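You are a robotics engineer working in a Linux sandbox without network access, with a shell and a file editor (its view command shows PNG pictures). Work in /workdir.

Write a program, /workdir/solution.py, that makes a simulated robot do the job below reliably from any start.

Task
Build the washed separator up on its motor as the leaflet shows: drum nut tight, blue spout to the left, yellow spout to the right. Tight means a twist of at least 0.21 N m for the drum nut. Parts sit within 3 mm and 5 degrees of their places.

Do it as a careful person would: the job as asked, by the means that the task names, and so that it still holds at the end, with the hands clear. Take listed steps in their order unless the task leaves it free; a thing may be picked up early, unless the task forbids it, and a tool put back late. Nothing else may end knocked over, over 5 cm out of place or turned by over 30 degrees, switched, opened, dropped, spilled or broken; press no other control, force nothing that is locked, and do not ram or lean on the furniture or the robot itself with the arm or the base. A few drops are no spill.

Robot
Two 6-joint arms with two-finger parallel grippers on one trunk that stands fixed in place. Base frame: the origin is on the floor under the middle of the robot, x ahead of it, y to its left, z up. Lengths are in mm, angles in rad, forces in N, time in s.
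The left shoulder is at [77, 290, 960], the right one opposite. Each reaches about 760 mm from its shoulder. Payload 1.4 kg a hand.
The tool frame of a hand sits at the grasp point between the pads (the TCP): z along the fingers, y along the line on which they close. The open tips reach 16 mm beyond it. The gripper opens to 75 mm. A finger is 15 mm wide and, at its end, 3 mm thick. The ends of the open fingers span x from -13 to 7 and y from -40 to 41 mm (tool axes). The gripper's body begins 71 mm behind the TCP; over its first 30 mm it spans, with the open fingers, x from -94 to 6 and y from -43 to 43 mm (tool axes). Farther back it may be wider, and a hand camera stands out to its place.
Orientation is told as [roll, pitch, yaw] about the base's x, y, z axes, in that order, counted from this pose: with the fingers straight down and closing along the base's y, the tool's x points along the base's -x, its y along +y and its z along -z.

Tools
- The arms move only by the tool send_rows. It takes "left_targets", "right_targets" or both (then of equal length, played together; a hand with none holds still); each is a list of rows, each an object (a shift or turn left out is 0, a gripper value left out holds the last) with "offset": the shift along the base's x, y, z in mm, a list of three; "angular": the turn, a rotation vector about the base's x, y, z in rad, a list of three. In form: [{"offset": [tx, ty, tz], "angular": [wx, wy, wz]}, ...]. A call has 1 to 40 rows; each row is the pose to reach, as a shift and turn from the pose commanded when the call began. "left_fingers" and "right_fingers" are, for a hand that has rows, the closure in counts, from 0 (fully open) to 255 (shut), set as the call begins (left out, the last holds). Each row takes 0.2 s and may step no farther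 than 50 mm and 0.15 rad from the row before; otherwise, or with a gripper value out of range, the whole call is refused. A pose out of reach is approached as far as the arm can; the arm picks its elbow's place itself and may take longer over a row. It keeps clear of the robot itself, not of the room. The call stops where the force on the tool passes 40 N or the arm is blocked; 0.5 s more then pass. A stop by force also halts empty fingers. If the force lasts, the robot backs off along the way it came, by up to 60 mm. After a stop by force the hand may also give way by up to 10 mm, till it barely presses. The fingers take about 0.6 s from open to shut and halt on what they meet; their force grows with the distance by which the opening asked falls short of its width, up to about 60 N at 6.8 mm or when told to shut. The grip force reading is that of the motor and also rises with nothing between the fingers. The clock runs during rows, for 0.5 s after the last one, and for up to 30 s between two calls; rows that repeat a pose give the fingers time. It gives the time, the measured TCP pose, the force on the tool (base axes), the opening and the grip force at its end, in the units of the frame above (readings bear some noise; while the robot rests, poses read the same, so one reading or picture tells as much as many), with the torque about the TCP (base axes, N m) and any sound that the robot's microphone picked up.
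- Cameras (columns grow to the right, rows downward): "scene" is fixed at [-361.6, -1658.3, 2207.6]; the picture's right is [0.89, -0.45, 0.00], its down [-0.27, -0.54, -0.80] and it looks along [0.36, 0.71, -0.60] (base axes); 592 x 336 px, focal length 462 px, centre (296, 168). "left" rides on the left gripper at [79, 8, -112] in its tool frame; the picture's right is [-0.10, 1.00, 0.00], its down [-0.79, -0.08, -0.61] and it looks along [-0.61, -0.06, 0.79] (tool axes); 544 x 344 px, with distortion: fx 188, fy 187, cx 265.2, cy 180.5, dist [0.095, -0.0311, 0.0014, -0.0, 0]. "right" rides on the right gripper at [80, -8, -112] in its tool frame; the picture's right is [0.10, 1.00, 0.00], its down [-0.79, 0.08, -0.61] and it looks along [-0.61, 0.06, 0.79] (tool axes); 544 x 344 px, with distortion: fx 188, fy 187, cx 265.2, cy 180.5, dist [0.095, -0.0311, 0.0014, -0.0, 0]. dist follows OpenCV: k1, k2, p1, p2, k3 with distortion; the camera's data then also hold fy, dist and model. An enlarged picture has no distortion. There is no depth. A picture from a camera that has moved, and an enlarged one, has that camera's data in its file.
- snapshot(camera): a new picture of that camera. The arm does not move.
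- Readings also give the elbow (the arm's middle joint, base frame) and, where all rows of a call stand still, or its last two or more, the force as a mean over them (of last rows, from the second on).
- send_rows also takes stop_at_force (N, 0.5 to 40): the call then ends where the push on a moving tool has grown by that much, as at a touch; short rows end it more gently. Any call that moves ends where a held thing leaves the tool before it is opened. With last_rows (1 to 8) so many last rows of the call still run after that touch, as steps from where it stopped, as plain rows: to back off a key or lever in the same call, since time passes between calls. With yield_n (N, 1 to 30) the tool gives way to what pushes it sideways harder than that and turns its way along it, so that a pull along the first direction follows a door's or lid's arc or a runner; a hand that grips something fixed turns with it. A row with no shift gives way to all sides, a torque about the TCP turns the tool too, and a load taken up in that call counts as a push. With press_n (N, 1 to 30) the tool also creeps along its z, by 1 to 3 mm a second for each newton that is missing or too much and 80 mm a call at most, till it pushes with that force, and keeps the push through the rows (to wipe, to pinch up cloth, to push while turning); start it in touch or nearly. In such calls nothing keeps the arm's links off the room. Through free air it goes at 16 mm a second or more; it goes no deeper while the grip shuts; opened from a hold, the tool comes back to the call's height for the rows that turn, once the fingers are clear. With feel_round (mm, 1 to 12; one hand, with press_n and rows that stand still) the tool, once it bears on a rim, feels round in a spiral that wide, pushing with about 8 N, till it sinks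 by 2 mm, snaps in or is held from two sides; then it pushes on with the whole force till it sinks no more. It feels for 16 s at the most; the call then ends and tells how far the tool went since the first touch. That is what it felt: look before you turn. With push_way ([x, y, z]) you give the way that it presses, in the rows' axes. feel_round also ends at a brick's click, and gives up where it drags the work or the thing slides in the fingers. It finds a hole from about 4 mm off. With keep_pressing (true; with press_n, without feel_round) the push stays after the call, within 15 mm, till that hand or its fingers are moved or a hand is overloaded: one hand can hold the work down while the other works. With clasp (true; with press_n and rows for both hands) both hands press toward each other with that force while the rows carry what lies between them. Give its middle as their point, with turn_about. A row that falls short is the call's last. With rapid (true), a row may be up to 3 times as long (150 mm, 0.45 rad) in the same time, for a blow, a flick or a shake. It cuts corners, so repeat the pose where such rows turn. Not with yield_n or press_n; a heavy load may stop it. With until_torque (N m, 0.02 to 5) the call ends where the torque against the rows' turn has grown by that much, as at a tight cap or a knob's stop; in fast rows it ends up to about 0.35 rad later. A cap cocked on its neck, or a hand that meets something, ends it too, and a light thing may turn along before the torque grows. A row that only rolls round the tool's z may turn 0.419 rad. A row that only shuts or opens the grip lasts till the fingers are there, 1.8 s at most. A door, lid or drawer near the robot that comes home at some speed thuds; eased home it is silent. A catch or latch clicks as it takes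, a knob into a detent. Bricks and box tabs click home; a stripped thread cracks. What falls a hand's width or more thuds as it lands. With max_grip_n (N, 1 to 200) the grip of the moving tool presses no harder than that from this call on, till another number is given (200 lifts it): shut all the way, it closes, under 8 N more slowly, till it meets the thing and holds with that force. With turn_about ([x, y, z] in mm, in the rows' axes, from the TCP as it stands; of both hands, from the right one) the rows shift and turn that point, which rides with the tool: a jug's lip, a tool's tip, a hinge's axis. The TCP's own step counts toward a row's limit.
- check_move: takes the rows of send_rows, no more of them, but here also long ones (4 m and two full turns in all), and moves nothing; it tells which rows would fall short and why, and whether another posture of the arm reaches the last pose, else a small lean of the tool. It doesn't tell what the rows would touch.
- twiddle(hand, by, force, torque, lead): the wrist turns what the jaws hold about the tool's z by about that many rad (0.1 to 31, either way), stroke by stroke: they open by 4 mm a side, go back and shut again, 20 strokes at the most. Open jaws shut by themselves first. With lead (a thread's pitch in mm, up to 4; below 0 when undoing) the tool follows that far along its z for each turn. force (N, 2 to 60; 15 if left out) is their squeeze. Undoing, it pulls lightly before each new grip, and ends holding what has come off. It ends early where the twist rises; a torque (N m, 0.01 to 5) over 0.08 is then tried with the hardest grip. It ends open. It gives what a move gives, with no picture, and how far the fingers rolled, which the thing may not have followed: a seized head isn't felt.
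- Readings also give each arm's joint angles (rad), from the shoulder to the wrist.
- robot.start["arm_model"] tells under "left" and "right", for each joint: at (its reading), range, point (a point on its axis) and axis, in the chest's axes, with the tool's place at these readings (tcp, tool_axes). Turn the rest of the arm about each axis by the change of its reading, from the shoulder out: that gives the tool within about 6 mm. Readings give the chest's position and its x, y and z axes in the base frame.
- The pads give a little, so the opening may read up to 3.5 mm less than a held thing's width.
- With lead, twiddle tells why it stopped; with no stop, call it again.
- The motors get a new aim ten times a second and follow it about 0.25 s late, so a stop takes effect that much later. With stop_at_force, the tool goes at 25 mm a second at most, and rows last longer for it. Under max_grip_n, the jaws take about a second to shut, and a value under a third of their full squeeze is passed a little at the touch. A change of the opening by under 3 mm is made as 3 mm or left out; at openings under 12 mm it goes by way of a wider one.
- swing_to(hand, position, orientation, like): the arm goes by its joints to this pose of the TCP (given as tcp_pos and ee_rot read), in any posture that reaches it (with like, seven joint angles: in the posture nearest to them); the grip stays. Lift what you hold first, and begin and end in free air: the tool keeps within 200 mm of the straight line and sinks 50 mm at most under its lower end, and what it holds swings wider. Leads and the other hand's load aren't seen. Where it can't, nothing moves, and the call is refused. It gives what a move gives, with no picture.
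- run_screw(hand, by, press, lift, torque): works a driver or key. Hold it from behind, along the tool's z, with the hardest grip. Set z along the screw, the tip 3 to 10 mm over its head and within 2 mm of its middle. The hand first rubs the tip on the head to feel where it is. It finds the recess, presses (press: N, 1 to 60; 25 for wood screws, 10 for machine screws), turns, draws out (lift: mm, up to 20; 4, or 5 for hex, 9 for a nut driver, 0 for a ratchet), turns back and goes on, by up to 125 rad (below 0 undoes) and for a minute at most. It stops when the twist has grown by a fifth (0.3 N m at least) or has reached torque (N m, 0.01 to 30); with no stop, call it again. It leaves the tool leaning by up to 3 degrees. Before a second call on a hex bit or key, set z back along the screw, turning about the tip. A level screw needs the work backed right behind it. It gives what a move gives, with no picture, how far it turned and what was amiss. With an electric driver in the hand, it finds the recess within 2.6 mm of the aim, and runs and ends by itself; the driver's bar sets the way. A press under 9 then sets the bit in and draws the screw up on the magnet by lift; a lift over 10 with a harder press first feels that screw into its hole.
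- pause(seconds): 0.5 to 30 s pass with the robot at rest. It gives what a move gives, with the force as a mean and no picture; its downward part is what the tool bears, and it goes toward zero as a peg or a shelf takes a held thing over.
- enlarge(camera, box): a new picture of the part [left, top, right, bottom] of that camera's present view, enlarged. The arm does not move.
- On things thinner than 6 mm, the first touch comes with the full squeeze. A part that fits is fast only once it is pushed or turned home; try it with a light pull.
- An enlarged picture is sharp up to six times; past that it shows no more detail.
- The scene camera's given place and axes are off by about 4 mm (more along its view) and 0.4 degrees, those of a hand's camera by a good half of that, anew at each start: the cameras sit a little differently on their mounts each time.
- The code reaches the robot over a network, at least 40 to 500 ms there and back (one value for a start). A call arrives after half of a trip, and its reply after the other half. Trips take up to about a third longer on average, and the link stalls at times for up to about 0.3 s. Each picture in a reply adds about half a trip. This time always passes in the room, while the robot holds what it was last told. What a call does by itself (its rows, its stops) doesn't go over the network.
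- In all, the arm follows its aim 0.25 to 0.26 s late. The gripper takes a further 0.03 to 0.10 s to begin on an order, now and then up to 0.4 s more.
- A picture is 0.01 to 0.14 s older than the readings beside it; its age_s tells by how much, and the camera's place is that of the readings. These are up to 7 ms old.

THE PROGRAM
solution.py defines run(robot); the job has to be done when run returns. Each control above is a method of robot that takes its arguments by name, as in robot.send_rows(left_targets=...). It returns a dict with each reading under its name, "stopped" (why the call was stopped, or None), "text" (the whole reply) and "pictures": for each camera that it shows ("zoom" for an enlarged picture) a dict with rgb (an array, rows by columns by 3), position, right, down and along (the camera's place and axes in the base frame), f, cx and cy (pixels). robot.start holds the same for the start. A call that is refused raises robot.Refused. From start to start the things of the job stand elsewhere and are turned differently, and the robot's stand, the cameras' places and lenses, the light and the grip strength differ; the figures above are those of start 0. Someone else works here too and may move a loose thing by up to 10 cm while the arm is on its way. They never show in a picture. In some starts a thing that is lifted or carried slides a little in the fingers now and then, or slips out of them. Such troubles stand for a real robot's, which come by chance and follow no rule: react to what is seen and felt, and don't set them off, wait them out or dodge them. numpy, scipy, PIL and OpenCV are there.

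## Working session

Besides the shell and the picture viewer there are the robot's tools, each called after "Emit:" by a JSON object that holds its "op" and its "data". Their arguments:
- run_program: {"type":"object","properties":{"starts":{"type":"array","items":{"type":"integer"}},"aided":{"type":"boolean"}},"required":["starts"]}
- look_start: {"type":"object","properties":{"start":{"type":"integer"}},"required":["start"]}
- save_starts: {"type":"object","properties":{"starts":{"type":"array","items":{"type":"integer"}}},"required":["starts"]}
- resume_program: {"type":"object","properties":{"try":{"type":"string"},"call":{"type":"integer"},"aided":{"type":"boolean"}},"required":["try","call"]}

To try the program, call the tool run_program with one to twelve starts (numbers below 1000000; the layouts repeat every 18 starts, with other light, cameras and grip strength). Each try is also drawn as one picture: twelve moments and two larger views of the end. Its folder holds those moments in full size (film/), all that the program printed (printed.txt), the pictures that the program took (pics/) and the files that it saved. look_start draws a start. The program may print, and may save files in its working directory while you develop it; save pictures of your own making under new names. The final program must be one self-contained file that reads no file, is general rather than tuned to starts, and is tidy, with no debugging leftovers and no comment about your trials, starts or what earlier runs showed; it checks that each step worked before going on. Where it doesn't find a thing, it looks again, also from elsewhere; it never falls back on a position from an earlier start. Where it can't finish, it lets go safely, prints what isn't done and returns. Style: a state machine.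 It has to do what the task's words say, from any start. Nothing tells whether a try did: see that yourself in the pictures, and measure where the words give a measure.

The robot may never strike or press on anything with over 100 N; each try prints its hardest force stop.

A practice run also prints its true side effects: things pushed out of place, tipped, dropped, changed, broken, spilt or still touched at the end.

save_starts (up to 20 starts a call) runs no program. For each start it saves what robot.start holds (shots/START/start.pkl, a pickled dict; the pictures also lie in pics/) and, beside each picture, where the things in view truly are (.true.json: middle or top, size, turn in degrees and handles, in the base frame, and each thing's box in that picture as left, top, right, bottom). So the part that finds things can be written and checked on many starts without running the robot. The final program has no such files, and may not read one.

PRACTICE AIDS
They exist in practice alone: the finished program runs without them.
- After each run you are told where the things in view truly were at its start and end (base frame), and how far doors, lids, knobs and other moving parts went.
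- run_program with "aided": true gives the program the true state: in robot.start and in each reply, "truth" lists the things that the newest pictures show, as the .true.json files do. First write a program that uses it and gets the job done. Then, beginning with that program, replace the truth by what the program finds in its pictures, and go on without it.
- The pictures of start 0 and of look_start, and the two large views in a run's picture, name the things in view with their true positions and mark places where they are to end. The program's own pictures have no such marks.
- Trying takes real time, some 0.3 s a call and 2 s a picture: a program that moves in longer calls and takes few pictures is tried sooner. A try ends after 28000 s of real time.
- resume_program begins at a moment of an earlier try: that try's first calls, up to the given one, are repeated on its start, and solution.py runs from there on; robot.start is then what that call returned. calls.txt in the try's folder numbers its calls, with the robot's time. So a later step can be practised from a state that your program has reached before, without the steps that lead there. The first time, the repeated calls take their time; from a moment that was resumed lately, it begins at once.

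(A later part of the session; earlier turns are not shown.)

```bash
cd /workdir; cat src/b_vis.py; cat dev.py; cat dev_solution.py
```

```text
# ---------------------------------------------------------------- round parts and how they look

# Hue and its tolerance in degrees, then the ranges of saturation and of brightness.
COLOURS = {'red': (3, 11, 0.6, 1, 0.1, 1), 'orange': (23, 12, 0.52, 1, 0.2, 1), 'yellow': (45, 14, 0.56, 1, 0.15, 1),
           'green': (128, 25, 0.45, 1, 0.08, 1), 'blue': (215, 18, 0.48, 1, 0.07, 1),
           'brass': (38, 16, 0.3, 0.9, 0.18, 1), 'pale': (0, 180, 0, 0.42, 0.25, 1), 'black': (0, 180, 0, 1, 0, 0.24)}


class Shape:
    """A solid of revolution standing on z = 0.

    profile: its (r, z) outline. rims: circles that show as edges, (r, z, side, weight), where
    side 1 means brighter inside the circle and -1 outside; a fifth number is the radius of a bead
    along the circle, whose outer (or, below 0, inner) contour shows. flanks: (r, z, r, z, weight) cones
    whose contour shows. patches: (r, z) circles that have the part's colour. rough: how far its
    true edges stray from these.
    """
    CELL = 0.25
    BORDER = 45

    def __init__(self, profile, colour=None, rims=(), flanks=(), patches=(), rough=0.2):
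        self.colour, self.rough = colour, rough
        self.profile = np.array(profile, float)
        self.rims = np.array([(*rim, 0)[:5] for rim in rims], float)
        self.flanks = np.array(flanks, float).reshape(-1, 5)
        self.patches = np.array(patches, float).reshape(-1, 2)
        self.radius, self.top = self.profile.max(0)
        self.bottom = self.profile[:, 1].min()
        self.corner = np.array([0, self.bottom - self.BORDER])
        size = (np.array([self.radius, self.top]) + self.BORDER - self.corner) / self.CELL
        air = np.ones(size[::-1].astype(int), np.uint8)
        cv2.fillPoly(air, [np.rint((self.profile - self.corner) / self.CELL).astype(np.int32)], 0)
        self.distances = cv2.distanceTransform(air, cv2.DIST_L2, 5) * self.CELL

    def distance(self, points):
        """How far the points are from the solid: 0 inside it."""
        row = np.rint((points[..., 2] - self.corner[1]) / self.CELL).astype(int)
        col = np.rint(np.hypot(points[..., 0], points[..., 1]) / self.CELL).astype(int)
        rows, cols = self.distances.shape
        i, j = np.clip(row, 0, rows - 1), np.minimum(col, cols - 1)
        return self.distances[i, j] + self.CELL * np.maximum(abs(row - i), col - j)

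    def hides(self, points, eye):
        """Which points this solid hides from the eye (both in its own frame)."""
        ray = unit(eye - points)
        a = norm(ray[:, :2]) ** 2 + 1e-9
        b = (points[:, :2] * ray[:, :2]).sum(1)
        root = np.sqrt(np.maximum(b * b - a * (norm(points[:, :2]) ** 2 - self.radius ** 2), 0))
        rise = np.where(abs(ray[:, 2]) < 1e-6, 1e-6, ray[:, 2])
        slab = (np.array([[self.bottom], [self.top]]) - points[:, 2]) / rise
        near = np.maximum(np.maximum((-b - root) / a, slab.min(0)), 1.5)
        far = np.minimum(np.minimum((root - b) / a, slab.max(0)), norm(eye - points))
        hidden = np.zeros(len(points), bool)
        k = far > near
        if not k.any():
            return hidden
        depth = near[k, None] + (far - near)[k, None] * np.linspace(0, 1, 70)
        hidden[k] = (self.distance(points[k, None] + depth[..., None] * ray[k, None]) == 0).any(1)
        return hidden

    def edges(self, eye, gap):
        """Points of the edges that the eye sees: rows of point, tangent, side and weight (more for near ones)."""
        rows = []
        for r, z, side, weight, bead in self.rims:
            a = np.linspace(0, 2 * np.pi, int(np.clip(2 * np.pi * r / gap, 12, 170)), endpoint=False)
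            c, s, one = np.cos(a), np.sin(a), np.ones(len(a))
            points, tangents = np.c_[r * c, r * s, z * one], np.c_[-s, c, 0 * one]
            points += bead * unit(np.cross(tangents, eye - points))
            rows.append(np.c_[points, tangents, side * one, weight * one])
        for r1, z1, r2, z2, weight in self.flanks:
            k = (r1 + (r2 - r1) * (eye[2] - z1) / (z2 - z1)) / (norm(eye[:2]) + 1e-6)
            for a in bearing(eye) + np.arccos(k) * np.array([1, -1]) if abs(k) < 0.9 else ():
                low, high = apply(about(2, a), [[r1, 0, z1], [r2, 0, z2]])
                t = np.linspace(0.1, 0.9, int(np.clip(norm(high - low) / gap, 2, 50)))[:, None]
                rows.append(np.c_[low + t * (high - low), unit(high - low) + 0 * t, 0 * t, weight + 0 * t])
        rows = np.vstack(rows)
        level = abs(rows[:, 5:6]) < 1e-6
        lifted = rows[:, :3] + np.where(level, 0, 0.6) * unit(rows[:, :3] * FLAT)
        distances = norm(eye - rows[:, :3])
        rows[:, 7] *= np.median(distances) / distances
        return rows[~self.hides(lifted, eye)]

    def skin(self, eye):
        """Points of the coloured patches that the eye sees."""
        a = np.linspace(0, 2 * np.pi, 14, endpoint=False)
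        points = np.vstack([np.c_[r * np.cos(a), r * np.sin(a), z + 0 * a] for r, z in self.patches])
        return points[~self.hides(points, eye)]


class Body:
    """A shape at a place."""

    def __init__(self, shape, pos, rot=LEVEL):
        self.shape, self.pos, self.rot = shape, np.array(pos, float), rot

    def local(self, points):
        return (points - self.pos) @ self.rot

    def point(self, height):
        return self.pos + height * self.rot[:, 2]

    def hides(self, points, eye):
        return self.shape.hides(self.local(points), self.local(eye))


class Stack:
    """Upright bodies on one axis, as one shape that stands where the first does."""

    def __init__(self, bodies):
        self.bodies = [Body(body.shape, body.pos - bodies[0].pos) for body in bodies]
        self.colour, self.skin, self.rough = bodies[0].shape.colour, bodies[0].shape.skin, 0.6

    def edges(self, eye, gap):
        rows = []
        for body in self.bodies:
            own = body.shape.edges(body.local(eye), gap)
            own[:, :3] += body.pos
            for other in self.bodies:
                own = own if other is body else own[~other.hides(own[:, :3], eye)]
            rows.append(own)
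        return np.vstack(rows)


def mirrored(points, gap):
    return [(np.array(points, float) + [0, gap / 2, 0]) * [1, side, 1] for side in (1, -1)]


# Convex pieces of a finger (from its pad outward) and of the gripper's body, in hand axes.
FINGER_TIP = [(-7, 0, -16), (-7, 3, -16), (6, 0, -16), (6, 2, -16), (13.5, 0, -6), (26, 0, 12),
              (26, 3, 12), (-7, 6.5, 12), (-7, 0, 12)]
FINGER_ROOT = [(26, 0, 12), (26, 3, 12), (-7, 6.5, 12), (-7, 0, 12), (-7, 23.5, 47), (-7, 25, 68),
               (-7, 0, 68), (60, 0, 64), (60, 16, 64)]
PALM = [(x, y, z) for x in (-6, 70) for y in (-44, 44) for z in (64, 100)]
FINGER_POINT = np.array([-6., 1.7, -15.5])


class View:
    """A picture with its camera's place."""

    def __init__(self, picture, eye=None, axes=None):
        self.rgb = np.asarray(picture['rgb'])
        self.image = cv2.GaussianBlur(self.rgb.astype(np.float32), (0, 0), 0.7)
        self.size = np.array(self.rgb.shape[1::-1])
        self.focal = np.array([picture['f'], picture.get('fy', picture['f'])], float)
        self.centre = np.array([picture['cx'], picture['cy']]) - 0.5
        self.distortion = picture.get('dist')
        self.eye, self.axes = camera_place(picture) if eye is None else (eye, axes)
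        self.hidden = np.zeros(self.rgb.shape[:2], np.uint8)
        self.hidden[[0, 1, -2, -1]] = self.hidden[:, [0, 1, -2, -1]] = 1
        self.maps = {}

    def project(self, points):
        c = (points - self.eye) @ self.axes
        n = c[..., :2] / np.maximum(c[..., 2:], 1.0)
        if self.distortion is not None:
            k1, k2, p1, p2 = self.distortion[:4]
            x, y = n[..., 0], n[..., 1]
            r = np.minimum(x * x + y * y, 3.2)
            gain = 1 + k1 * r + k2 * r * r
            n = np.stack([x * gain + 2 * p1 * x * y + p2 * (r + 2 * x * x),
                          y * gain + p1 * (r + 2 * y * y) + 2 * p2 * x * y], -1)
        return n * self.focal + self.centre

    def pixel_size(self, point):
        return max((point - self.eye) @ self.axes[:, 2], 40.0) / self.focal[0]

    def at(self, image, pixels):
        """The image's values at the nearest pixels."""
        p = np.clip(pixels + 0.5, 0, self.size - 1).astype(int)
        return image[p[..., 1], p[..., 0]]

    def sees(self, points):
        return self.at(self.hidden, self.project(points)) == 0

    def hide(self, solids, margin):
        """Marks what the convex solids cover, with a margin in pixels."""
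        mask = np.zeros_like(self.hidden)
        for points in solids:
            pixels = np.rint(np.clip(self.project(points), -4000, 4000)).astype(np.int32)
            cv2.fillConvexPoly(mask, cv2.convexHull(pixels), 1)
        self.hidden |= cv2.dilate(mask, np.ones((2 * margin + 1,) * 2, np.uint8))

    def coloured(self, colour):
        if colour not in self.maps:
            hue, tolerance, *ranges = COLOURS[colour]
            h, s, v = cv2.split(cv2.cvtColor(self.image / 255, cv2.COLOR_RGB2HSV))
            self.maps[colour] = ((abs((h - hue + 180) % 360 - 180) <= tolerance) & (self.hidden == 0)
                                 & (s >= ranges[0]) & (s <= ranges[1]) & (v >= ranges[2]) & (v <= ranges[3]))
        return self.maps[colour]

    def coloured_like(self, body):
        """What has the body's colour, and nearly the hue that the body shows in this picture."""
        mask = self.coloured(body.shape.colour)
        hue = cv2.cvtColor(self.image / 255, cv2.COLOR_RGB2HSV)[..., 0]
        pixels = self.project(body.pos + body.shape.skin(body.local(self.eye)) @ body.rot.T)
        own = self.at(hue, pixels)[self.at(mask, pixels)]
        if len(own) < 5:
            return mask
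        low, high = np.percentile(own, (25, 75))
        return mask & (hue > low - 6) & (hue < high + 8)

    def colour_share(self, colour, points):
        """The share of the shown points (last axis) that have the colour."""
        pixels = self.project(points)
        shown = (self.at(self.hidden, pixels) == 0).sum(-1)
        return self.at(self.coloured(colour), pixels).sum(-1) / np.maximum(shown, 0.4 * points.shape[-2] + 0.1)

    def edge_share(self, points, tangents, weights, blur):
        """How well lines through the points (last axis) lie on the picture's edges, 0 to 1."""
        pixels = self.project(points)
        angle = 2 * bearing(self.project(points + 0.1 * tangents) - pixels)
        field = self.at(self.edge_map(blur), pixels)
        shown = (self.at(self.hidden, pixels) == 0) @ weights
        return (-(field[..., 0] * np.cos(angle) + field[..., 1] * np.sin(angle)) @ weights
                / np.maximum(shown, 0.6 * weights.sum() + 1e-6))

    def edge_map(self, blur):
        """Edge strength times the cosine and sine of twice the edge's angle."""
        if blur not in self.maps:
            gx, gy = (cv2.Sobel(self.image, cv2.CV_32F, *d) / 4 for d in ((1, 0), (0, 1)))
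            xx, xy, yy = (gx * gx).sum(2), (gx * gy).sum(2), (gy * gy).sum(2)
            strength = np.sqrt(xx + yy) / (self.image.mean(2) + 30)
            gain = strength / (strength + 0.25) / (xx + yy + 1e-3) * (self.hidden == 0)
            self.maps[blur] = cv2.GaussianBlur(np.dstack([(xx - yy) * gain, 2 * xy * gain]), (0, 0), blur)
        return self.maps[blur]

    def nearest_edges(self, pixels, normals, sides, spread):
        """How far along each normal the likeliest edge lies, and how clear it is (0 to 1)."""
        t = np.arange(-int(2.5 * spread) - 2, int(2.5 * spread) + 2.1, 0.5)
        line = pixels[:, None] + t[:, None] * normals[:, None]
        along = 1.5 * normals[:, None, ::-1] * [1, -1]
        colours = sum(cv2.remap(self.image, (line + k * along).astype(np.float32), None, cv2.INTER_LINEAR,
                                borderMode=cv2.BORDER_REPLICATE) for k in (-1, 0, 1)) / 3
        step = colours[:, 4:] - colours[:, :-4]
        size = norm(step)
        contrast = (size / (colours[:, 2:-2].mean(2) + 30))[:, 1:-1]
        trust = np.where(step.sum(2)[:, 1:-1] * sides[:, None] > 0, 0.3, 1.0)
        peak = (size[:, 1:-1] >= size[:, :-2]) & (size[:, 1:-1] > size[:, 2:]) & (contrast > 0.06)
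        merit = peak * trust * contrast / (contrast + 0.25) * np.exp(-0.5 * (t[3:-3] / spread) ** 2)
        n, k = np.arange(len(pixels)), merit.argmax(1)
        a, b, c = size[n, k], size[n, k + 1], size[n, k + 2]
        offset = t[k + 3] + 0.25 * (a - c) / np.minimum(a - 2 * b + c, -1e-6)
        return offset, peak[n, k] * trust[n, k] * contrast[n, k] / (contrast[n, k] + 0.12)


def camera_place(picture):
    axes = np.array([picture['right'], picture['down'], picture['along']], float).T
    return np.array(picture['position'], float), Rotation.from_matrix(axes).as_matrix()


def visible_edges(view, body, others, gap):
    """The body's edge rows (own frame) that no other body hides, a gap of pixels apart."""
    rows = body.shape.edges(body.local(view.eye), gap * view.pixel_size(body.pos))
    for other in others:
        rows = rows[~other.hides(body.pos + rows[:, :3] @ body.rot.T, view.eye)]
    return rows


def pixels_and_normals(view, body, rows):
    points = body.pos + rows[:, :3] @ body.rot.T
    pixels = view.project(points)
    tangents = unit(view.project(points + 0.1 * rows[:, 3:6] @ body.rot.T) - pixels)
    return points, pixels, tangents[:, ::-1] * [-1, 1]


class Fit(Body):
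    """A body drawn onto the edges of a picture, starting from a guess.

    leeway: how far the guess may be off, in x, y, z and in lean. support and colour: the shares
    of its edges and of its skin that the picture bears out.
    The measurement and its covariance are those of the picture alone.
    """

    def __init__(self, view, guess, leeway, others=(), spread=4.0, shift=(0, 0, 0)):
        super().__init__(guess.shape, guess.pos + shift, guess.rot)
        prior = np.diag(1 / np.r_[leeway, leeway[3]] ** 2)
        moved = np.r_[shift, 0., 0.]
        self.support = self.count = self.colour = 0.0
        self.measured, self.covariance = guess, np.diag([1e4, 1e4, 1e4, 1, 1])
        blur = max(1.0, self.shape.rough / view.pixel_size(self.pos))
        for k, width in enumerate(np.geomspace(max(spread, blur), blur, 7)):
            if k % 3 == 0:
                rows = visible_edges(view, self, others, 4)
            points, pixels, normals = pixels_and_normals(view, self, rows)
            weight = rows[:, 7] * (view.at(view.hidden, pixels) == 0)
            if weight.sum() < 8:
                return
            outward = view.project(points + 0.1 * unit(rows[:, :3] * FLAT) @ self.rot.T) - pixels
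            offset, clear = view.nearest_edges(
                pixels, normals, rows[:, 6] * np.sign((outward * normals).sum(1)), width)
            motions = [*np.eye(3), *(np.cross(axis, points - self.pos) for axis in np.eye(3)[:2])]
            slope = np.stack([((view.project(points + 1e-3 * m) - pixels) * normals).sum(1) / 1e-3
                              for m in motions], 1)
            step = np.zeros(5)
            for _ in range(4):
                pull = weight * clear / (1 + ((offset - slope @ step) / (0.6 * width)) ** 2) / width ** 2
                information = slope.T @ (slope * pull[:, None])
                step = np.linalg.solve(information + prior, slope.T @ (pull * offset) - prior @ moved)
            moved += step
            self.pos, self.rot = self.pos + step[:3], turn(np.r_[step[3:], 0]) @ self.rot
        miss = offset - slope @ step
        self.count = weight.sum()
        self.support = (weight * (clear > 0.25) * (abs(miss) < blur)).sum() / self.count
        skin = self.pos + self.shape.skin(self.local(view.eye)) @ self.rot.T
        for other in others:
            skin = skin[~other.hides(skin, view.eye)]
        self.colour = view.colour_share(self.shape.colour, skin)
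        self.covariance = np.linalg.inv(information + np.diag(1 / np.array([40, 40, 40, .2, .2]) ** 2))
        free = self.covariance @ (slope.T @ (pull * miss))
        self.measured = Body(self.shape, self.pos + free[:3], turn(np.r_[free[3:], 0]) @ self.rot)


def grid(reach, step):
    """Shifts that fill the box of the given half sides."""
    axes = [np.arange(-int(r / s), int(r / s) + 1) * s for r, s in zip(reach, np.broadcast_to(step, 3))]
    return np.stack(np.meshgrid(*axes), -1).reshape(-1, 3)


def peaks(places, scores, apart, count):
    """The indices of the best places that lie apart from each other."""
    chosen, scores = [], scores.copy()
    while len(chosen) < count and np.isfinite(scores).any():
        chosen.append(scores.argmax())
        scores[norm(places - places[chosen[-1]]) < apart] = -np.inf
    return chosen


def match(view, guess, leeway, others=()):
    """Seeks the body round the guess and fits it; the best of a few beginnings wins."""
    leeway = np.array(leeway, float)
    pixel = view.pixel_size(guess.pos)
    along = unit(guess.pos - view.eye)
    across = unit(np.cross(along, view.axes[:, 1]))
    frame = np.array([across, np.cross(along, across)])
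    reach = 2.5 * norm(frame * leeway[:3])
    step = max(1.5 * pixel, reach.max() / 14)
    shifts = grid([*reach, 0], step)[:, :2] @ frame
    slack = 1 / norm(along / leeway[:3])
    shifts -= np.outer((shifts / leeway[:3] ** 2) @ along * slack ** 2, along)
    depths = grid([0, 0, 2.5 * slack], 0.035 * norm(guess.pos - view.eye))[:, 2]
    shifts = (shifts + depths[:, None, None] * along).reshape(-1, 3)
    rows = visible_edges(view, guess, others, 4)
    rows = rows[::len(rows) // 140 + 1]
    scores = view.edge_share(guess.pos + shifts[:, None] + rows[:, :3] @ guess.rot.T, rows[:, 3:6] @ guess.rot.T,
                             rows[:, 7], round(step / pixel / 2 + 0.5))
    scores *= np.exp(-0.03 * norm(shifts / leeway[:3]) ** 2)
    fits = [Fit(view, guess, leeway, others, max(3.0, 1.2 * step / pixel), shifts[k])
            for k in peaks(shifts, scores, 2.5 * step, 4) if scores[k] >= 0.65 * scores.max()]
    return max(fits or [Fit(view, guess, leeway, others)], key=lambda fit: fit.support)


def match_held(view, guess, pivot):
    """Fits a part in the hand. Where it has slid in the pads or swung about them, it is sought
    among random moves, which are drawn ever closer round the best so far."""
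    fits = [match(view, guess, (2.5, 2.5, 2.5, 0.06))]
    if fits[0].support < 0.8:
        rows = visible_edges(view, guess, (), 4)
        rows = rows[::len(rows) // 100 + 1]
        points, tangents = guess.pos - pivot + rows[:, :3] @ guess.rot.T, rows[:, 3:6] @ guess.rot.T
        spread, moves, random = np.repeat([5, 0.1], 3), np.zeros((1, 6)), np.random.default_rng(0)
        for scale, count in ((1, 40), (0.4, 20), (0.16, 6)):
            moves = (moves[:, None] + scale * spread * random.normal(size=(len(moves), 6000 // len(moves), 6))).reshape(-1, 6)
            turns = inverse(turn(moves[:, 3:]))
            blur = round(2 * scale / view.pixel_size(guess.pos) + 0.7)
            scores = view.edge_share(pivot + moves[:, None, :3] + points @ turns, tangents @ turns, rows[:, 7], blur)
            moves = moves[peaks(moves / spread, scores * np.exp(-0.015 * norm(moves / spread) ** 2), 0.8, count)]
        fits += [Fit(view, Body(guess.shape, pivot + move[:3] + turn(move[3:]) @ (guess.pos - pivot),
                                turn(move[3:]) @ guess.rot), (3, 3, 3, 0.06), (), 5) for move in moves]
    sight = unit(guess.pos - view.eye)
    fit = max(fits, key=lambda fit: fit.support + 0.08 * (fit is fits[0]) - 0.025 * abs((fit.pos - fits[0].pos) @ sight))
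    fit.rot = swing(guess.rot[:, 2], fit.rot[:, 2]) @ guess.rot
    return fit


def seek(view, shape, places, count):
    """The likeliest of the places for an upright body of this shape, each with its score."""
    places = places[view.sees(places + shape.top / 2 * UP)]
    ray = view.eye - places
    bands = np.rint(np.arctan2(ray[:, 2], norm(ray * FLAT)) / 0.2)
    scores = np.zeros(len(places))
    for band in np.unique(bands):
        k = np.flatnonzero(bands == band)
        distance = np.median(norm(ray[k]))
        eye = distance * np.array([np.cos(0.2 * band), 0, np.sin(0.2 * band)])
        facing = inverse(about(2, bearing(ray[k])))
        share = view.colour_share(shape.colour, places[k, None] + shape.skin(eye) @ facing)
        k, facing, share = k[share > 0.4], facing[share > 0.4], share[share > 0.4]
        rows = shape.edges(eye, 3 * distance / view.focal[0])
        rows = rows[::len(rows) // 90 + 1]
        scores[k] = share * view.edge_share(places[k, None] + rows[:, :3] @ facing, rows[:, 3:6] @ facing,
                                            rows[:, 7], 1)
    return [(scores[k], places[k]) for k in peaks(places, scores, 0.9 * shape.radius, count) if scores[k] > 0.06]
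# development harness: logs calls, fits and states of a try
exec(open('/workdir/lib.py').read())
import traceback,shutil
T0=time.time(); LIMIT=5400
class Overtime(Exception): pass
WATCH=[]; LOG=None; VIEWS=[]; R=None
def log(*a):
    print(f'[{R.n} {R.t:.0f}s]',*a,file=LOG,flush=True)
class Spy:
    def __init__(s,robot,n=0): s.r=robot; s.n=n; s.t=0; s.start=robot.start; s.Refused=robot.Refused; s.truth=robot.start.get('truth'); s.seen={}
    def __getattr__(s,name):
        f=getattr(s.r,name)
        def call(**k):
            if time.time()-T0>LIMIT: raise Overtime()
            r=f(**k); s.n+=1; s.t=r.get('time',s.t)
            if r.get('truth'): s.truth=r['truth']
            if name not in('snapshot','enlarge'):
                h='left' if 'left_targets' in k or k.get('hand')=='left' else 'right'
                g='left' if h=='right' else 'right'
                o={a:b for a,b in k.items() if 'targets' not in a}
                extra=[l for l in r['text'].split('\n') if not l.startswith(('time','left_','right_','chest'))]
                log('   ',name,h[0],len(k.get(h+'_targets',[])),o or '','->',r[h+'_tcp_pos'],'F',r[h+'_contact_force'],'M',r[h+'_moment'],'open',r[h+'_opening'],r[h+'_gripper_force'],('| O',r[g+'_tcp_pos'],r[g+'_contact_force'],r[g+'_moment']) if r[g+'_gripper_force']>5 else '',('STOP '+r['stopped']) if r['stopped'] else '',' '.join(extra)[:300] if not s.truth else ' '.join(e for e in extra if 'truth' not in e[:8])[:300])
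            if WATCH and name=='send_rows' and s.truth: log('      T',[(t['centre'],t['foot_top_z'],t['tilt']) for t in s.truth if t['name'] in WATCH])
            return r
        return call
def flush():
    if VIEWS:
        n,v,fits=VIEWS.pop()
        im=draw(v,[f for f,_,_,_ in fits][-4:],others=(),label=f'{n} '+' '.join(f'{sname(f.shape)} {f.support:.2f}' for f,_,_,_ in fits[-3:]))
        cv2.imwrite(f'v/{n:04d}.jpg',im,[1,88]); dump((v,fits),f'v/{n:04d}.pkl')
def setup(robot,n=0):
    global LOG,R
    LOG=open('log.txt','w'); R=Spy(robot,n); os.makedirs('v',exist_ok=True); os.makedirs('s',exist_ok=True)
    look,mt=Arm.look,sol.match
    def look2(self,points=None):
        flush(); v=look(self,points); VIEWS.append((R.n,v,[])); return v
    def match2(view,guess,leeway,others=()):
        f=mt(view,guess,leeway,others)
        if VIEWS and VIEWS[-1][1] is view: VIEWS[-1][2].append((f,Body(guess.shape,guess.pos,guess.rot),leeway,[Body(o.shape,o.pos,o.rot) for o in others]))
        log('  fit',sname(f.shape) if isinstance(f.shape,Shape) else 'STACK',f'sup {f.support:.2f} col {f.colour:.2f} n {f.count:.0f} at',f.pos.round(1),'d',(f.pos-guess.pos).round(1),'tilt',np.degrees(f.rot[:2,2]).round(1),'sd',np.sqrt(np.diag(f.covariance))[:3].round(2))
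        return f
    Arm.look=look2; sol.match=match2; sol.log=log
    return R
NAMES={'blue spout':'skim milk spout','yellow spout':'cream spout'}
def true_foot(T,kind,near):
    c=[t for t in T if t['name']==NAMES.get(kind.name,kind.name)]
    if not c: return None,None
    t=min(c,key=lambda t:norm(np.array(t['centre'][:2])-near[:2])); p=np.array(t['centre'][:2]+[t['foot_top_z'][0]])
    if kind.tube: p=p-39.2*np.array([np.cos(t['yaw']*DEG),np.sin(t['yaw']*DEG),0])
    return p,t
def truth_line(job):
    p=job.part
    if p is None or not R.truth or p.kind is MOTOR: return ''
    near=job.held().pos if p.hold else (p.body.pos if p.body is not None else job.scene.motor.body.pos)
    c=[t for t in R.truth if t['name']==NAMES.get(p.kind.name,p.kind.name)]
    if not c: return ''
    t=min(c,key=lambda t:norm(np.array(t['centre'])-near-UP*(p.kind.shape.top/2+2)))
    return f"believed {near.round(1)} true {t['centre']} z{t['foot_top_z']} tilt {t['tilt']} yaw {t['yaw']}"
def start_job(robot):
    if robot.start.get('time',1)>0:
        import json; st=os.getcwd().split('_start')[-1].split('_')[0]; f=json.load(open('/workdir/resume.json'))[st]
        r=setup(robot,int(os.path.basename(f)[:4])); job=undump(f,r); log('resumed',f)
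        for p,q in zip(job.scene.parts,Scene(None,None).parts):
            p.seat=q.seat
            for k,v in q.__dict__.items(): p.__dict__.setdefault(k,v)
    else:
        r=setup(robot); job=Job(r)
    return r,job
def drive(r,job,until=lambda j:False):
    try:
        while job.state and not until(job):
            log('==',job.state,job.part.kind.name if job.part else '',truth_line(job))
            was=job.state; job.step()
            if was=='choose' and job.state=='approach':
                pl=job.plan; f=lambda r:(round(bearing(r[:,1])/DEG-90),round(lean(r)/DEG))
                log('plan',job.part.kind.name,pl.arm.name,pl.side,f(pl.take_rot),f(pl.put_rot),round(pl.cost,1),'' if pl.final else f'VIA {pl.goal.pos}')
            mv=job.eyes.motor_views; job.eyes.motor_views=[]
            dump(job,f's/{r.n:04d}_{job.state}_{job.part.kind.name.split()[-1] if job.part else 0}.pkl',r); job.eyes.motor_views=mv
    except Exception: traceback.print_exc(file=sys.stdout)
    flush(); print('ended in',job.state,job.part.kind.name if job.part else '',r.n,'calls')
exec(open('/workdir/dev.py').read())
def run(robot):
    r,job=start_job(robot); drive(r,job)
```

```bash
cd /workdir; ls runs | tail -30; for d in runs/036_*; do echo $d; grep -E "ring|squeeze|TROUBLE" $d/log.txt | cut -c1-220 | tail -40; done
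```

```text
033_start31
033_start32
033_start33
033_start34
033_start43
034_start36
034_start37
034_start38
034_start39
034_start40
034_start44
034_start46
034_start47
034_start48
034_start51
034_start52
034_start53
035_start100
035_start101
035_start102
035_start103
035_start104
035_start105
035_start106
035_start107
035_start108
035_start109
035_start110
035_start111
036_start109
runs/036_start109
[88 99s] plan rubber ring right -1 (7, 48) (37, 48) 2.6 
[88 99s] == approach rubber ring believed [ 553.3 -309.1  748.9] true [555.0, -309.0, 752.0] z[750.0, 754.0] tilt 0 yaw -97.0
[93 108s] == grasp rubber ring believed [ 555.7 -309.1  749.2] true [555.0, -309.0, 752.0] z[750.0, 754.0] tilt 0 yaw -97.0
[97 114s] == carry rubber ring believed [ 556.5 -309.6  772.8] true [556.0, -310.0, 776.0] z[773.0, 779.0] tilt 1 yaw -100.0
[98 118s] == align rubber ring believed [544.9  99.2 921.1] true [546.0, 99.0, 925.0] z[923.0, 928.0] tilt 1 yaw -70.0
[99 118s]    held rubber ring 0.96 [ 2.51  1.05 -2.37] [ 0.08 -1.4 ]
[99 118s] == insert rubber ring believed [546.  100.7 922.8] true [546.0, 99.0, 926.0] z[923.0, 929.0] tilt 1 yaw -70.0
[106 126s] == seat rubber ring believed [544.4  99.7 843.6] true [544.0, 98.0, 847.0] z[845.0, 850.0] tilt 1 yaw -70.0
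[107 128s] == release rubber ring believed [544.2 100.2 839.9] true [544.0, 99.0, 844.0] z[841.0, 847.0] tilt 1 yaw -70.0
[109 131s] == check_ring rubber ring believed [545.6  99.9 833.6] true [544.0, 99.0, 838.0] z[835.0, 841.0] tilt 1 yaw -71.0
[110 131s]    ring [-1.56 -1.16  1.65] 1.2 0.95 0.76
[110 131s] == centre_ring rubber ring believed [543.5  99.2 835.8] true [544.0, 99.0, 838.0] z[835.0, 841.0] tilt 1 yaw -71.0
[110 131s] plan squeeze left 37 24 -144
[113 139s]    ring [-1.24  1.66  1.76] 1.0 0.72 0.92
[115 142s]    ring [-1.37  1.76  1.82] 1.4 0.72 0.9
[123 157s] == check_ring rubber ring believed [543.5 101.6 835.1] true [535.0, 94.0, 839.0] z[824.0, 854.0] tilt 18 yaw -69.0
[124 157s]    ring [-1.29  1.7   1.34] 0.3 0.72 0.9
[124 157s] == centre_ring rubber ring believed [544.  101.2 834.9] true [535.0, 94.0, 839.0] z[824.0, 854.0] tilt 18 yaw -69.0
[124 157s] plan squeeze left 120 32 127
[126 161s]    ring [-1.28 -0.79  0.95] 0.6 0.29 0.82
[128 163s]    ring [5.21 2.42 1.3 ] 0.8 0.45 0.73
[134 173s] == check_ring rubber ring believed [544.  101.2 834.9] true [535.0, 95.0, 839.0] z[826.0, 852.0] tilt 15 yaw -73.0
[135 173s]    ring [-1.64 -0.54  0.88] 0.3 0.34 0.86
[137 175s]    ring [-2.03  0.89  1.3 ] 0.2 0.6 0.91
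```

```bash
cd /workdir; cat src/e_plan.py
```

```text
# ---------------------------------------------------------------- the things on the table, and ways among them

# Spheres that cover the robot: x, y, z in hand axes and radius. A finger's count from its pad.
FINGER_SPHERES = np.array([(-4.5, 1.5, -14, 2), (4, 1.5, -14, 2), (-4.5, 2, -6, 2.5), (9, 2, -6, 2.5),
                           (-3.5, 3, 5, 3.5), (17, 2.5, 5, 3.5), (-2, 5, 18, 5), (24, 4, 18, 5), (2, 9, 35, 9),
                           (34, 7, 35, 8), (6, 13, 54, 13), (44, 10, 54, 12), (20, 12, 72, 14), (76, 10, 70, 12)])
BODY_SPHERES = np.array([(x, y, 86, 20) for x in (12, 45, 78) for y in (-26, 0, 26)]
                        + [(x, y, 78, 8) for x in (2, 30, 58, 86) for y in (-36, 36)]
                        + [(44, 0, z, 33) for z in (115, 145, 175)]
                        + [(x, 0, 127, 13) for x in (0, -25, -50)] + [(-87, 0, 122, 27), (82, 0, 102, 18)])
LINK_RADII = np.array([37, 42, 50, 42, 42, 42, 44, 50])
TIP_SPHERES = 6


def carried(spheres, pos, rot):
    """Spheres (x, y, z, radius) of a frame at these poses."""
    points = pos[..., None, :] + spheres[:, :3] @ inverse(rot)
    return np.concatenate([points, np.broadcast_to(spheres[:, 3:], points.shape[:-1] + (1,))], -1)


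def arm_spheres(arm, q, opening, load=()):
    """Spheres round the arm at these joint readings: the fingers' tips first, the load last."""
    fingers = np.stack([(FINGER_SPHERES + [0, opening / 2, 0, 0]) * [1, side, 1, 1] for side in (1, -1)], 1)
    pos, rot = arm.calibration.hand_pose(arm.name, Posture(q))
    _, _, (_, shoulder, elbow, cuff, wrist, _), axes = chain(q)
    links = np.stack([wrist + 60 * axes[4], (wrist + cuff) / 2, (shoulder + elbow) / 2]
                     + [cuff + t * (elbow - cuff) for t in np.linspace(0, 1, 5)], -2) + arm.foot
    return np.concatenate([carried(np.vstack([fingers.reshape(-1, 4), BODY_SPHERES]), pos, rot),
                           np.concatenate([links, 0 * links[..., :1] + LINK_RADII[:, None]], -1),
                           carried(np.reshape(load, (-1, 4)), pos, rot)], -2)


class Part:
    """One of the things to be built in. Its body is None while its place is not known.
    offset: how far it was seen to lie off the motor's axis when it was put in."""

    def __init__(self, kind, seat):
        self.kind, self.seat = kind, seat
        self.body = self.landmark = self.hold = None
        self.height, self.offset = kind.rest, np.zeros(3)
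        self.last_seen = None
        self.placed = False
        self.troubles = self.nudges = 0
        self.shunned = []

    def forget(self, pos):
        self.body, self.landmark, self.last_seen, self.shunned = None, None, pos, []

    def spheres(self, tube=True):
        """Spheres along its outline, in its own frame."""
        shape = self.kind.shape
        corners = cv2.approxPolyDP(shape.profile.astype(np.float32), 2, True)[:, 0]
        rings = [np.c_[r * np.cos(a), r * np.sin(a), z + 0 * a, 1 + 0 * a] for r, z in corners
                 for a in [np.linspace(0, 2 * np.pi, int(r / 3) + 4, endpoint=False)]]
        return np.vstack(rings + ([self.kind.tube.spheres] if tube and self.kind.tube else []))


class Scene:
    """All that is known to stand on the table."""
    PEDESTAL = Shape([(0, -100), (90, -100), (90, 60), (0, 60)])
    PLATE_DROP, PLATE_HALF = 130.0, np.array([112., 425., 30.])
    AMPLE = 35.0
    # Waypoints round either end of a route: so far up, and so far back or to any side.
    LIFTS = ((35, 0), (70, 0), (70, 60), (110, 0), (110, 70), (160, 0), (160, 80), (160, 160), (220, 0), (220, 100),
             (220, 200), (290, 100), (290, 220))
    DODGES = ((5, 60), (110, 75))
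    MOST_LEGS = 400

    def __init__(self, calibration, arms):
        self.calibration, self.arms = calibration, arms
        self.motor = Part(MOTOR, 0)
        self.parts = [Part(kind, kind.seat + DISC_PITCH * (kind is DISC) * LEAFLET[:k].count(DISC))
                      for k, kind in enumerate(LEAFLET)]
        self.supports = []
        self.rails = np.zeros((0, 4))
        self.unknown_height = 125.0

    def bodies(self, but=None):
        return [part.body for part in [self.motor] + self.parts if part.body is not None and part is not but]

    def gaps(self, spheres, other=None, but=None, own=None):
        """How far each sphere is from the things on the table and from the other arm, if that is given."""
        points, reach = spheres[..., :3], spheres[..., 3:] + self.AMPLE
        gap = np.minimum(points[..., 2] - self.calibration.table - self.unknown_height, reach[..., 0])
        plate = np.mean([arm.foot for arm in self.arms.values()], 0) - self.PLATE_DROP * UP
        gap = np.minimum(gap, norm(np.maximum(abs(points - plate) - self.PLATE_HALF, 0)))
        low, high = (points - reach).reshape(-1, 3).min(0), (points + reach).reshape(-1, 3).max(0)
        pedestals = [Body(self.PEDESTAL, arm.foot) for arm in self.arms.values()]
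        for body in self.bodies(but) + self.supports + pedestals:
            middle = body.point((body.shape.top + body.shape.bottom) / 2)
            extent = np.array([body.shape.radius] * 2 + [(body.shape.top - body.shape.bottom) / 2])
            if (middle + extent > low).all() and (middle - extent < high).all():
                near = (abs(points - middle) < extent + reach).all(-1)
                if body is own:
                    near[..., :2 * TIP_SPHERES] = False
                if body in pedestals:
                    near &= spheres[..., 3] < 50
                gap[near] = np.minimum(gap[near], body.shape.distance(body.local(points[near])))
        groups = [self.rails]
        if other is not None:
            groups.append(arm_spheres(other, other.posture.q, other.opening)[2 * TIP_SPHERES:] + [0, 0, 0, 6])
        groups += [carried(part.kind.tube.spheres, part.body.pos, part.body.rot) for part in self.parts
                   if part.kind.tube and part.body is not None and part is not but]
        for group in groups:
            if len(group):
                around = group[:, 3].max() + reach
                near = ((points > group[:, :3].min(0) - around) & (points < group[:, :3].max(0) + around)).all(-1)
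                apart = cdist(points[near], group[:, :3]) - group[:, 3]
                gap[near] = np.minimum(gap[near], apart.min(1))
        return gap - spheres[..., 3]

    def pose_costs(self, arm, pos, rot, opening, but=None, own=None):
        """What speaks against each pose: little room for the joints or round the hand."""
        q = arm.joints(pos, rot)
        room = joint_room(q)
        costs = np.full(room.shape, np.inf)
        k = room > 0.03
        if k.any():
            spheres = arm_spheres(arm, q[k], opening)
            tips = np.arange(spheres.shape[1]) < 2 * TIP_SPHERES
            gap = self.gaps(spheres, None, but, own)
            ease = np.where(tips, gap / 3, (gap - 2) / np.clip(1.3 * spheres[..., 3], 6, 22)).min(1)
            costs[k] = np.where(ease > 0, 2 * np.maximum(0, 1 - ease) ** 2 + 2 * np.maximum(0, 1 - room[k] / 0.3) ** 2,
                                np.inf)
        return costs

    def hand_across(self, grip, foot, way, lifts):
        """The arm and attitude that take hold there with the jaws closing as nearly as may be along this way."""
        yaws, pitches = (a.ravel() for a in np.meshgrid(Plan.YAWS, np.arange(0, 0.85, 0.07)))
        rot = attitude(yaws, pitches)
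        pos, arms = grip.hand_place(foot, rot, 0), list(self.arms.values())
        costs = np.array([np.max([self.pose_costs(arm, pos + lift * UP, rot, grip.opening) for lift in lifts], 0)
                          + 8 * np.cos(yaws - bearing(way)) ** 2 + pitches for arm in arms])
        if not np.isfinite(costs.min()):
            raise Trouble('there is no room for a hand')
        hand, k = np.unravel_index(costs.argmin(), costs.shape)
        return arms[hand], rot[k]

    def room_for(self, part, spheres, pos, rot):
        """The gap to all else of these spheres of a part, were it put on the table like that."""
        kept, self.unknown_height = self.unknown_height, -100.0
        gaps = self.gaps(carried(spheres, pos, rot), None, part).min(-1)
        self.unknown_height = kept
        return gaps

    def free_spots(self, part):
        """Places on the table where the part can be put down, the roomiest and nearest to the motor first."""
        spots = self.area[self.area[:, 0] < self.motor.body.pos[0] - 20]
        spots = np.c_[spots, np.full(len(spots), self.calibration.table)]
        free = self.room_for(part, part.spheres(tube=False), spots, LEVEL)
        merit = np.where(free > 14, np.minimum(free, 35) - 0.05 * norm(spots - self.motor.body.pos), -np.inf)
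        return spots[peaks(spots, merit, 55, 12)]

    def waypoints(self, arm, q):
        """Joint readings for the hand over and round the place that it has at q."""
        pos, rot = self.calibration.hand_pose(arm.name, Posture(q))
        inward = unit((arm.foot - pos) * FLAT)
        shifts = [rise * UP + back * inward for rise, back in self.LIFTS]
        shifts += [rise * UP + aside * way for rise, aside in self.DODGES
                   for way in about(2, np.arange(8) * np.pi / 4) @ inward]
        tilts = turn(np.outer([0, 0.15, 0.3, 0.45], np.cross(UP, inward))) @ rot
        options = arm.joints(pos + np.array(shifts)[:, None], tilts)
        return [row[room > 0.05][0] for row, room in zip(options, joint_room(options)) if room.max() > 0.05]

    def clearances(self, arm, path, opening, part=None):
        """The least gap at each of the joint readings, with the part that is held."""
        load = () if part is None else carried(part.spheres(), *part.hold)
        return self.gaps(arm_spheres(arm, path, opening, load), arm.other).min(-1)

    def route(self, arm, goal, opening, part=None):
        """A dense joint path to the goal that keeps clear of things, with the part that is held."""
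        nodes = np.array([arm.aim(), goal] + self.waypoints(arm, arm.aim()) + self.waypoints(arm, goal))
        at_nodes = self.clearances(arm, nodes, opening, part)
        places = np.stack([chain(nodes)[0], chain(nodes)[2][4]], 1)
        lengths = np.maximum(norm(places[:, None] - places).max(-1), 150 * abs(nodes[:, None] - nodes).max(-1))

        def stretch(i, j):
            return np.linspace(nodes[i], nodes[j], int(max(lengths[i, j] / 9, 3)))

        def wanted(path):
            from_ends = norm(chain(path)[0][:, None] - places[:2, 0])
            return np.minimum(margin, (at_nodes[:2] - 2.5 + 0.012 * margin * from_ends).min(1))

        for margin in (22, 14, 8):
            costs, checked = np.where(at_nodes < wanted(nodes), np.inf, lengths + 25), set()
            while len(checked) < self.MOST_LEGS:
                total, before = dijkstra(costs, indices=0, return_predecessors=True)
                if not np.isfinite(total[1]):
                    break
                way = [1]
                while way[0] != 0:
                    way.insert(0, before[way[0]])
                legs = list(zip(way, way[1:]))
                for leg in [leg for leg in legs if leg not in checked]:
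                    path = stretch(*leg)
                    checked.add(leg)
                    if (self.clearances(arm, path, opening, part) < wanted(path)).any():
                        costs[leg] = np.inf
                        break
                else:
                    return np.vstack([stretch(*leg) for leg in legs])
        raise Trouble('there is no clear way')


class Plan:
    """How a part goes from where it is to a goal: by which arm, held how, turned which way."""
    PITCHES = np.arange(-0.28, 1.1, 0.07)
    YAWS = np.linspace(-np.pi, np.pi, 48, endpoint=False)
    STAND_OFF = (45.0, 6.0)
    HOVER = 12.0

    def __init__(self, scene, part, goal):
        self.scene, self.part = scene, part
        self.sides = np.array([1, -1] if part.kind.grip.offset else [0])
        on_axis = norm((part.body.pos - goal.pos) * FLAT) < 30
        self.lift = goal.pos[2] - part.seat + part.kind.clear + self.HOVER - part.body.pos[2] if on_axis else part.kind.lift
        take = self.costs(part.body, [self.lift], self.STAND_OFF[0], shunned=part.shunned)
        rise = part.kind.clear + self.HOVER - part.seat - part.kind.drop
        put = self.costs(goal, [0.35 * rise, rise], 15, part.kind.drop)
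        best = self.join(take, put)
        self.goal, self.final = goal, True
        if best[0] > 5:
            detour = min(self.detours(take, put), key=lambda way: way[0], default=(np.inf,))
            if detour[0] + 3 < best[0]:
                _, best, self.goal = detour
                self.final = False
        if not np.isfinite(best[0]):
            raise Trouble('no grip on the %s is in reach' % part.kind.name)
        self.cost, hand, side, pitch, take_yaw, put_yaw = best
        self.arm, self.side = scene.arms[HANDS[hand]], self.sides[side]
        self.take_rot, self.put_rot = (part.kind.grip.attitude(self.yaw(body) + self.YAWS[k], self.PITCHES[pitch], self.side)
                                       for body, k in ((part.body, take_yaw), (self.goal, put_yaw)))

    def retreat(self):
        """How far the open hand rises from the part till it is over everything there."""
        kind = self.part.kind
        return max(kind.depth() + 15, self.final * (kind.clear + 10 - self.part.seat - kind.drop - kind.grip.height))

    def yaw(self, body):
        return bearing(body.rot[:, 0]) if self.part.kind.tube else 0.0

    def costs(self, body, lifts, above, drop=0.0, bare=False, shunned=()):
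        """The costs of having the hand on the part there, by hand, side, pitch and yaw from the part's."""
        scene, part, grip = self.scene, self.part, self.part.kind.grip
        yaws = self.yaw(body) + self.YAWS
        rot = grip.attitude(yaws, self.PITCHES[:, None], self.sides[:, None, None])
        pos = grip.hand_place(body.pos, rot, self.sides[:, None, None, None]) + drop * UP
        kept, part.body = part.body, None if bare else body
        table = []
        for arm in scene.arms.values():
            aside = wrap(yaws - bearing(body.pos - arm.foot))
            worst = np.zeros(pos.shape[:-1])
            costs = worst + np.where(abs(aside) < 1.7, 0.4 * aside ** 2 + 1.2 * abs(self.PITCHES[:, None]), np.inf)
            for failed in [failed for by, failed in shunned if by is arm]:
                costs += 3 * np.maximum(0, 1 - norm(norm(rot - failed)) / 0.8)
            stations = [(pos + lift * UP, grip.width, part) for lift in lifts]
            stations += [(pos + lift * UP, grip.opening, None) for lift in (0, part.kind.depth() + above)]
            for place, opening, but in stations:
                k = np.isfinite(costs + worst)
                if k.any():
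                    worst[k] = np.maximum(worst[k], scene.pose_costs(arm, place[k], rot[k], opening, but, part.body))
            table.append(costs + worst)
        part.body = kept
        return np.array(table)

    def join(self, take, put):
        """The cheapest pairing: cost, hand, side, pitch, and the yaws for taking and putting."""
        if self.part.kind.tube:
            total = take + put
            k = np.unravel_index(total.argmin(), total.shape)
            return total[k], *k, k[-1]
        total = take.min(-1) + put.min(-1)
        k = np.unravel_index(total.argmin(), total.shape)
        return total[k], *k, take[k].argmin(), put[k].argmin()

    def detours(self, take, put):
        """Ways by a free spot of the table, where the part changes hands or is gripped anew."""
        scene, part = self.scene, self.part
        for spot in scene.free_spots(part):
            there = self.costs(Body(part.kind.shape, spot), [40], self.STAND_OFF[0], bare=True)
            for n in range(0, len(self.YAWS), 2) if part.kind.tube else [0]:
                rot = about(2, n * 2 * np.pi / len(self.YAWS))
                if not part.kind.tube or scene.room_for(part, part.kind.tube.spheres, spot, rot) > 14:
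                    turned = np.roll(there, -n, -1)
                    first = self.join(take, turned)
                    yield first[0] + 1.3 * self.join(turned, put)[0], first, Body(part.kind.shape, spot, rot)


class Strokes:
    """The drum spins freely: where one hand holds its cover, and the arc in which the other turns the nut."""
    STEP = 0.07
    APART = 10.0
    OVER = 28.0
    WAY_IN = np.array([(0, 0, 0), (0, 0, 22), (-25, 0, 50)])

    def __init__(self, scene, cover, nut):
        self.scene, self.cover, self.nut = scene, cover, nut
        self.drum, self.seat = cover.body.pos, cover.body.point(COVER.shape.top)
        arms = list(scene.arms.values())
        best = max((way for pair in (arms, arms[::-1]) for way in self.ways(*pair)), key=lambda way: way[0], default=None)
        if best is None:
            raise Trouble('there is no room to hold the drum and turn the nut')
        self.merit, self.holder, self.turner, self.hold_yaw, self.hold_pitch, self.pitch, self.start, self.end = best

    def holder_pose(self, stage, yaw=None, pitch=None):
        yaw, pitch = (self.hold_yaw, self.hold_pitch) if yaw is None else (yaw, pitch)
        rot = attitude(yaw, pitch)
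        return DRUM_GRIP.hand_place(self.drum, rot, 0) + about(2, yaw) @ self.WAY_IN[stage], rot

    def turner_pose(self, yaw, lift=0.0):
        rot = attitude(yaw, self.pitch)
        return TURNING_GRIP.hand_place(self.seat + lift * UP, rot, 0), rot

    def looking_yaw(self, lift):
        """The first yaw of the arc at which the turning hand's camera looks well past the holding hand."""
        yaws = np.linspace(self.start, self.end, 12)
        pos, rot = self.turner_pose(yaws, lift)
        eyes = pos + rot @ self.scene.calibration.mount(self.turner.name)[0]
        sight = np.linspace(eyes, self.seat, 12)[:9].reshape(-1, 3)
        holder = arm_spheres(self.holder, self.holder.posture.q, DRUM_GRIP.width)
        gaps = (cdist(sight, holder[:, :3]) - holder[:, 3]).min(1).reshape(-1, len(yaws)).min(0)
        return yaws[np.minimum(gaps, 20).argmax()]

    def ways(self, holder, turner):
        scene, foot = self.scene, self.seat
        hold_yaws, hold_pitches = (a.ravel() for a in np.meshgrid(
            bearing(foot - holder.foot) + np.arange(-1.2, 1.21, 0.12), np.arange(0.7, 1.5, 0.08)))
        poses = [self.holder_pose(stage, hold_yaws, hold_pitches) for stage in range(len(self.WAY_IN))]
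        hold_costs = np.max([scene.pose_costs(holder, *pose, Arm.WIDEST, self.cover) for pose in poses], 0)
        yaws = bearing(foot - turner.foot) + np.arange(1.6, -1.61, -self.STEP)
        pitches = np.arange(0.14, 0.8, 0.07)
        rot = attitude(yaws[None], pitches[:, None])
        pos = TURNING_GRIP.hand_place(foot, rot, 0)
        free = np.all([scene.pose_costs(turner, pos + rise * UP, rot, NUT.grip.opening, self.nut) < 1.7
                       for rise in (3, 32)], 0)
        if not free.any():
            return
        own = arm_spheres(turner, turner.joints(pos[free], rot[free]), NUT.grip.opening)
        for k in np.flatnonzero(hold_costs < 1.7):
            other = arm_spheres(holder, holder.joints(poses[0][0][k], poses[0][1][k]), DRUM_GRIP.width)
            apart = (cdist(own[..., :3].reshape(-1, 3), other[:, :3]) - other[:, 3]).min(1).reshape(len(own), -1)
            clear = free.copy()
            clear[free] = (apart - own[..., 3]).min(1) > self.APART
            for pitch, row in zip(pitches, clear):
                for first, last in np.flatnonzero(np.diff(np.r_[0, row, 0])).reshape(-1, 2):
                    arc = min(yaws[first] - yaws[last - 1], 2.0)
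                    if arc > 0.4:
                        yield (np.log(arc) - 0.35 * hold_costs[k] - 0.5 * pitch, holder, turner, hold_yaws[k],
                               hold_pitches[k], pitch, yaws[first], yaws[first] - arc)
```

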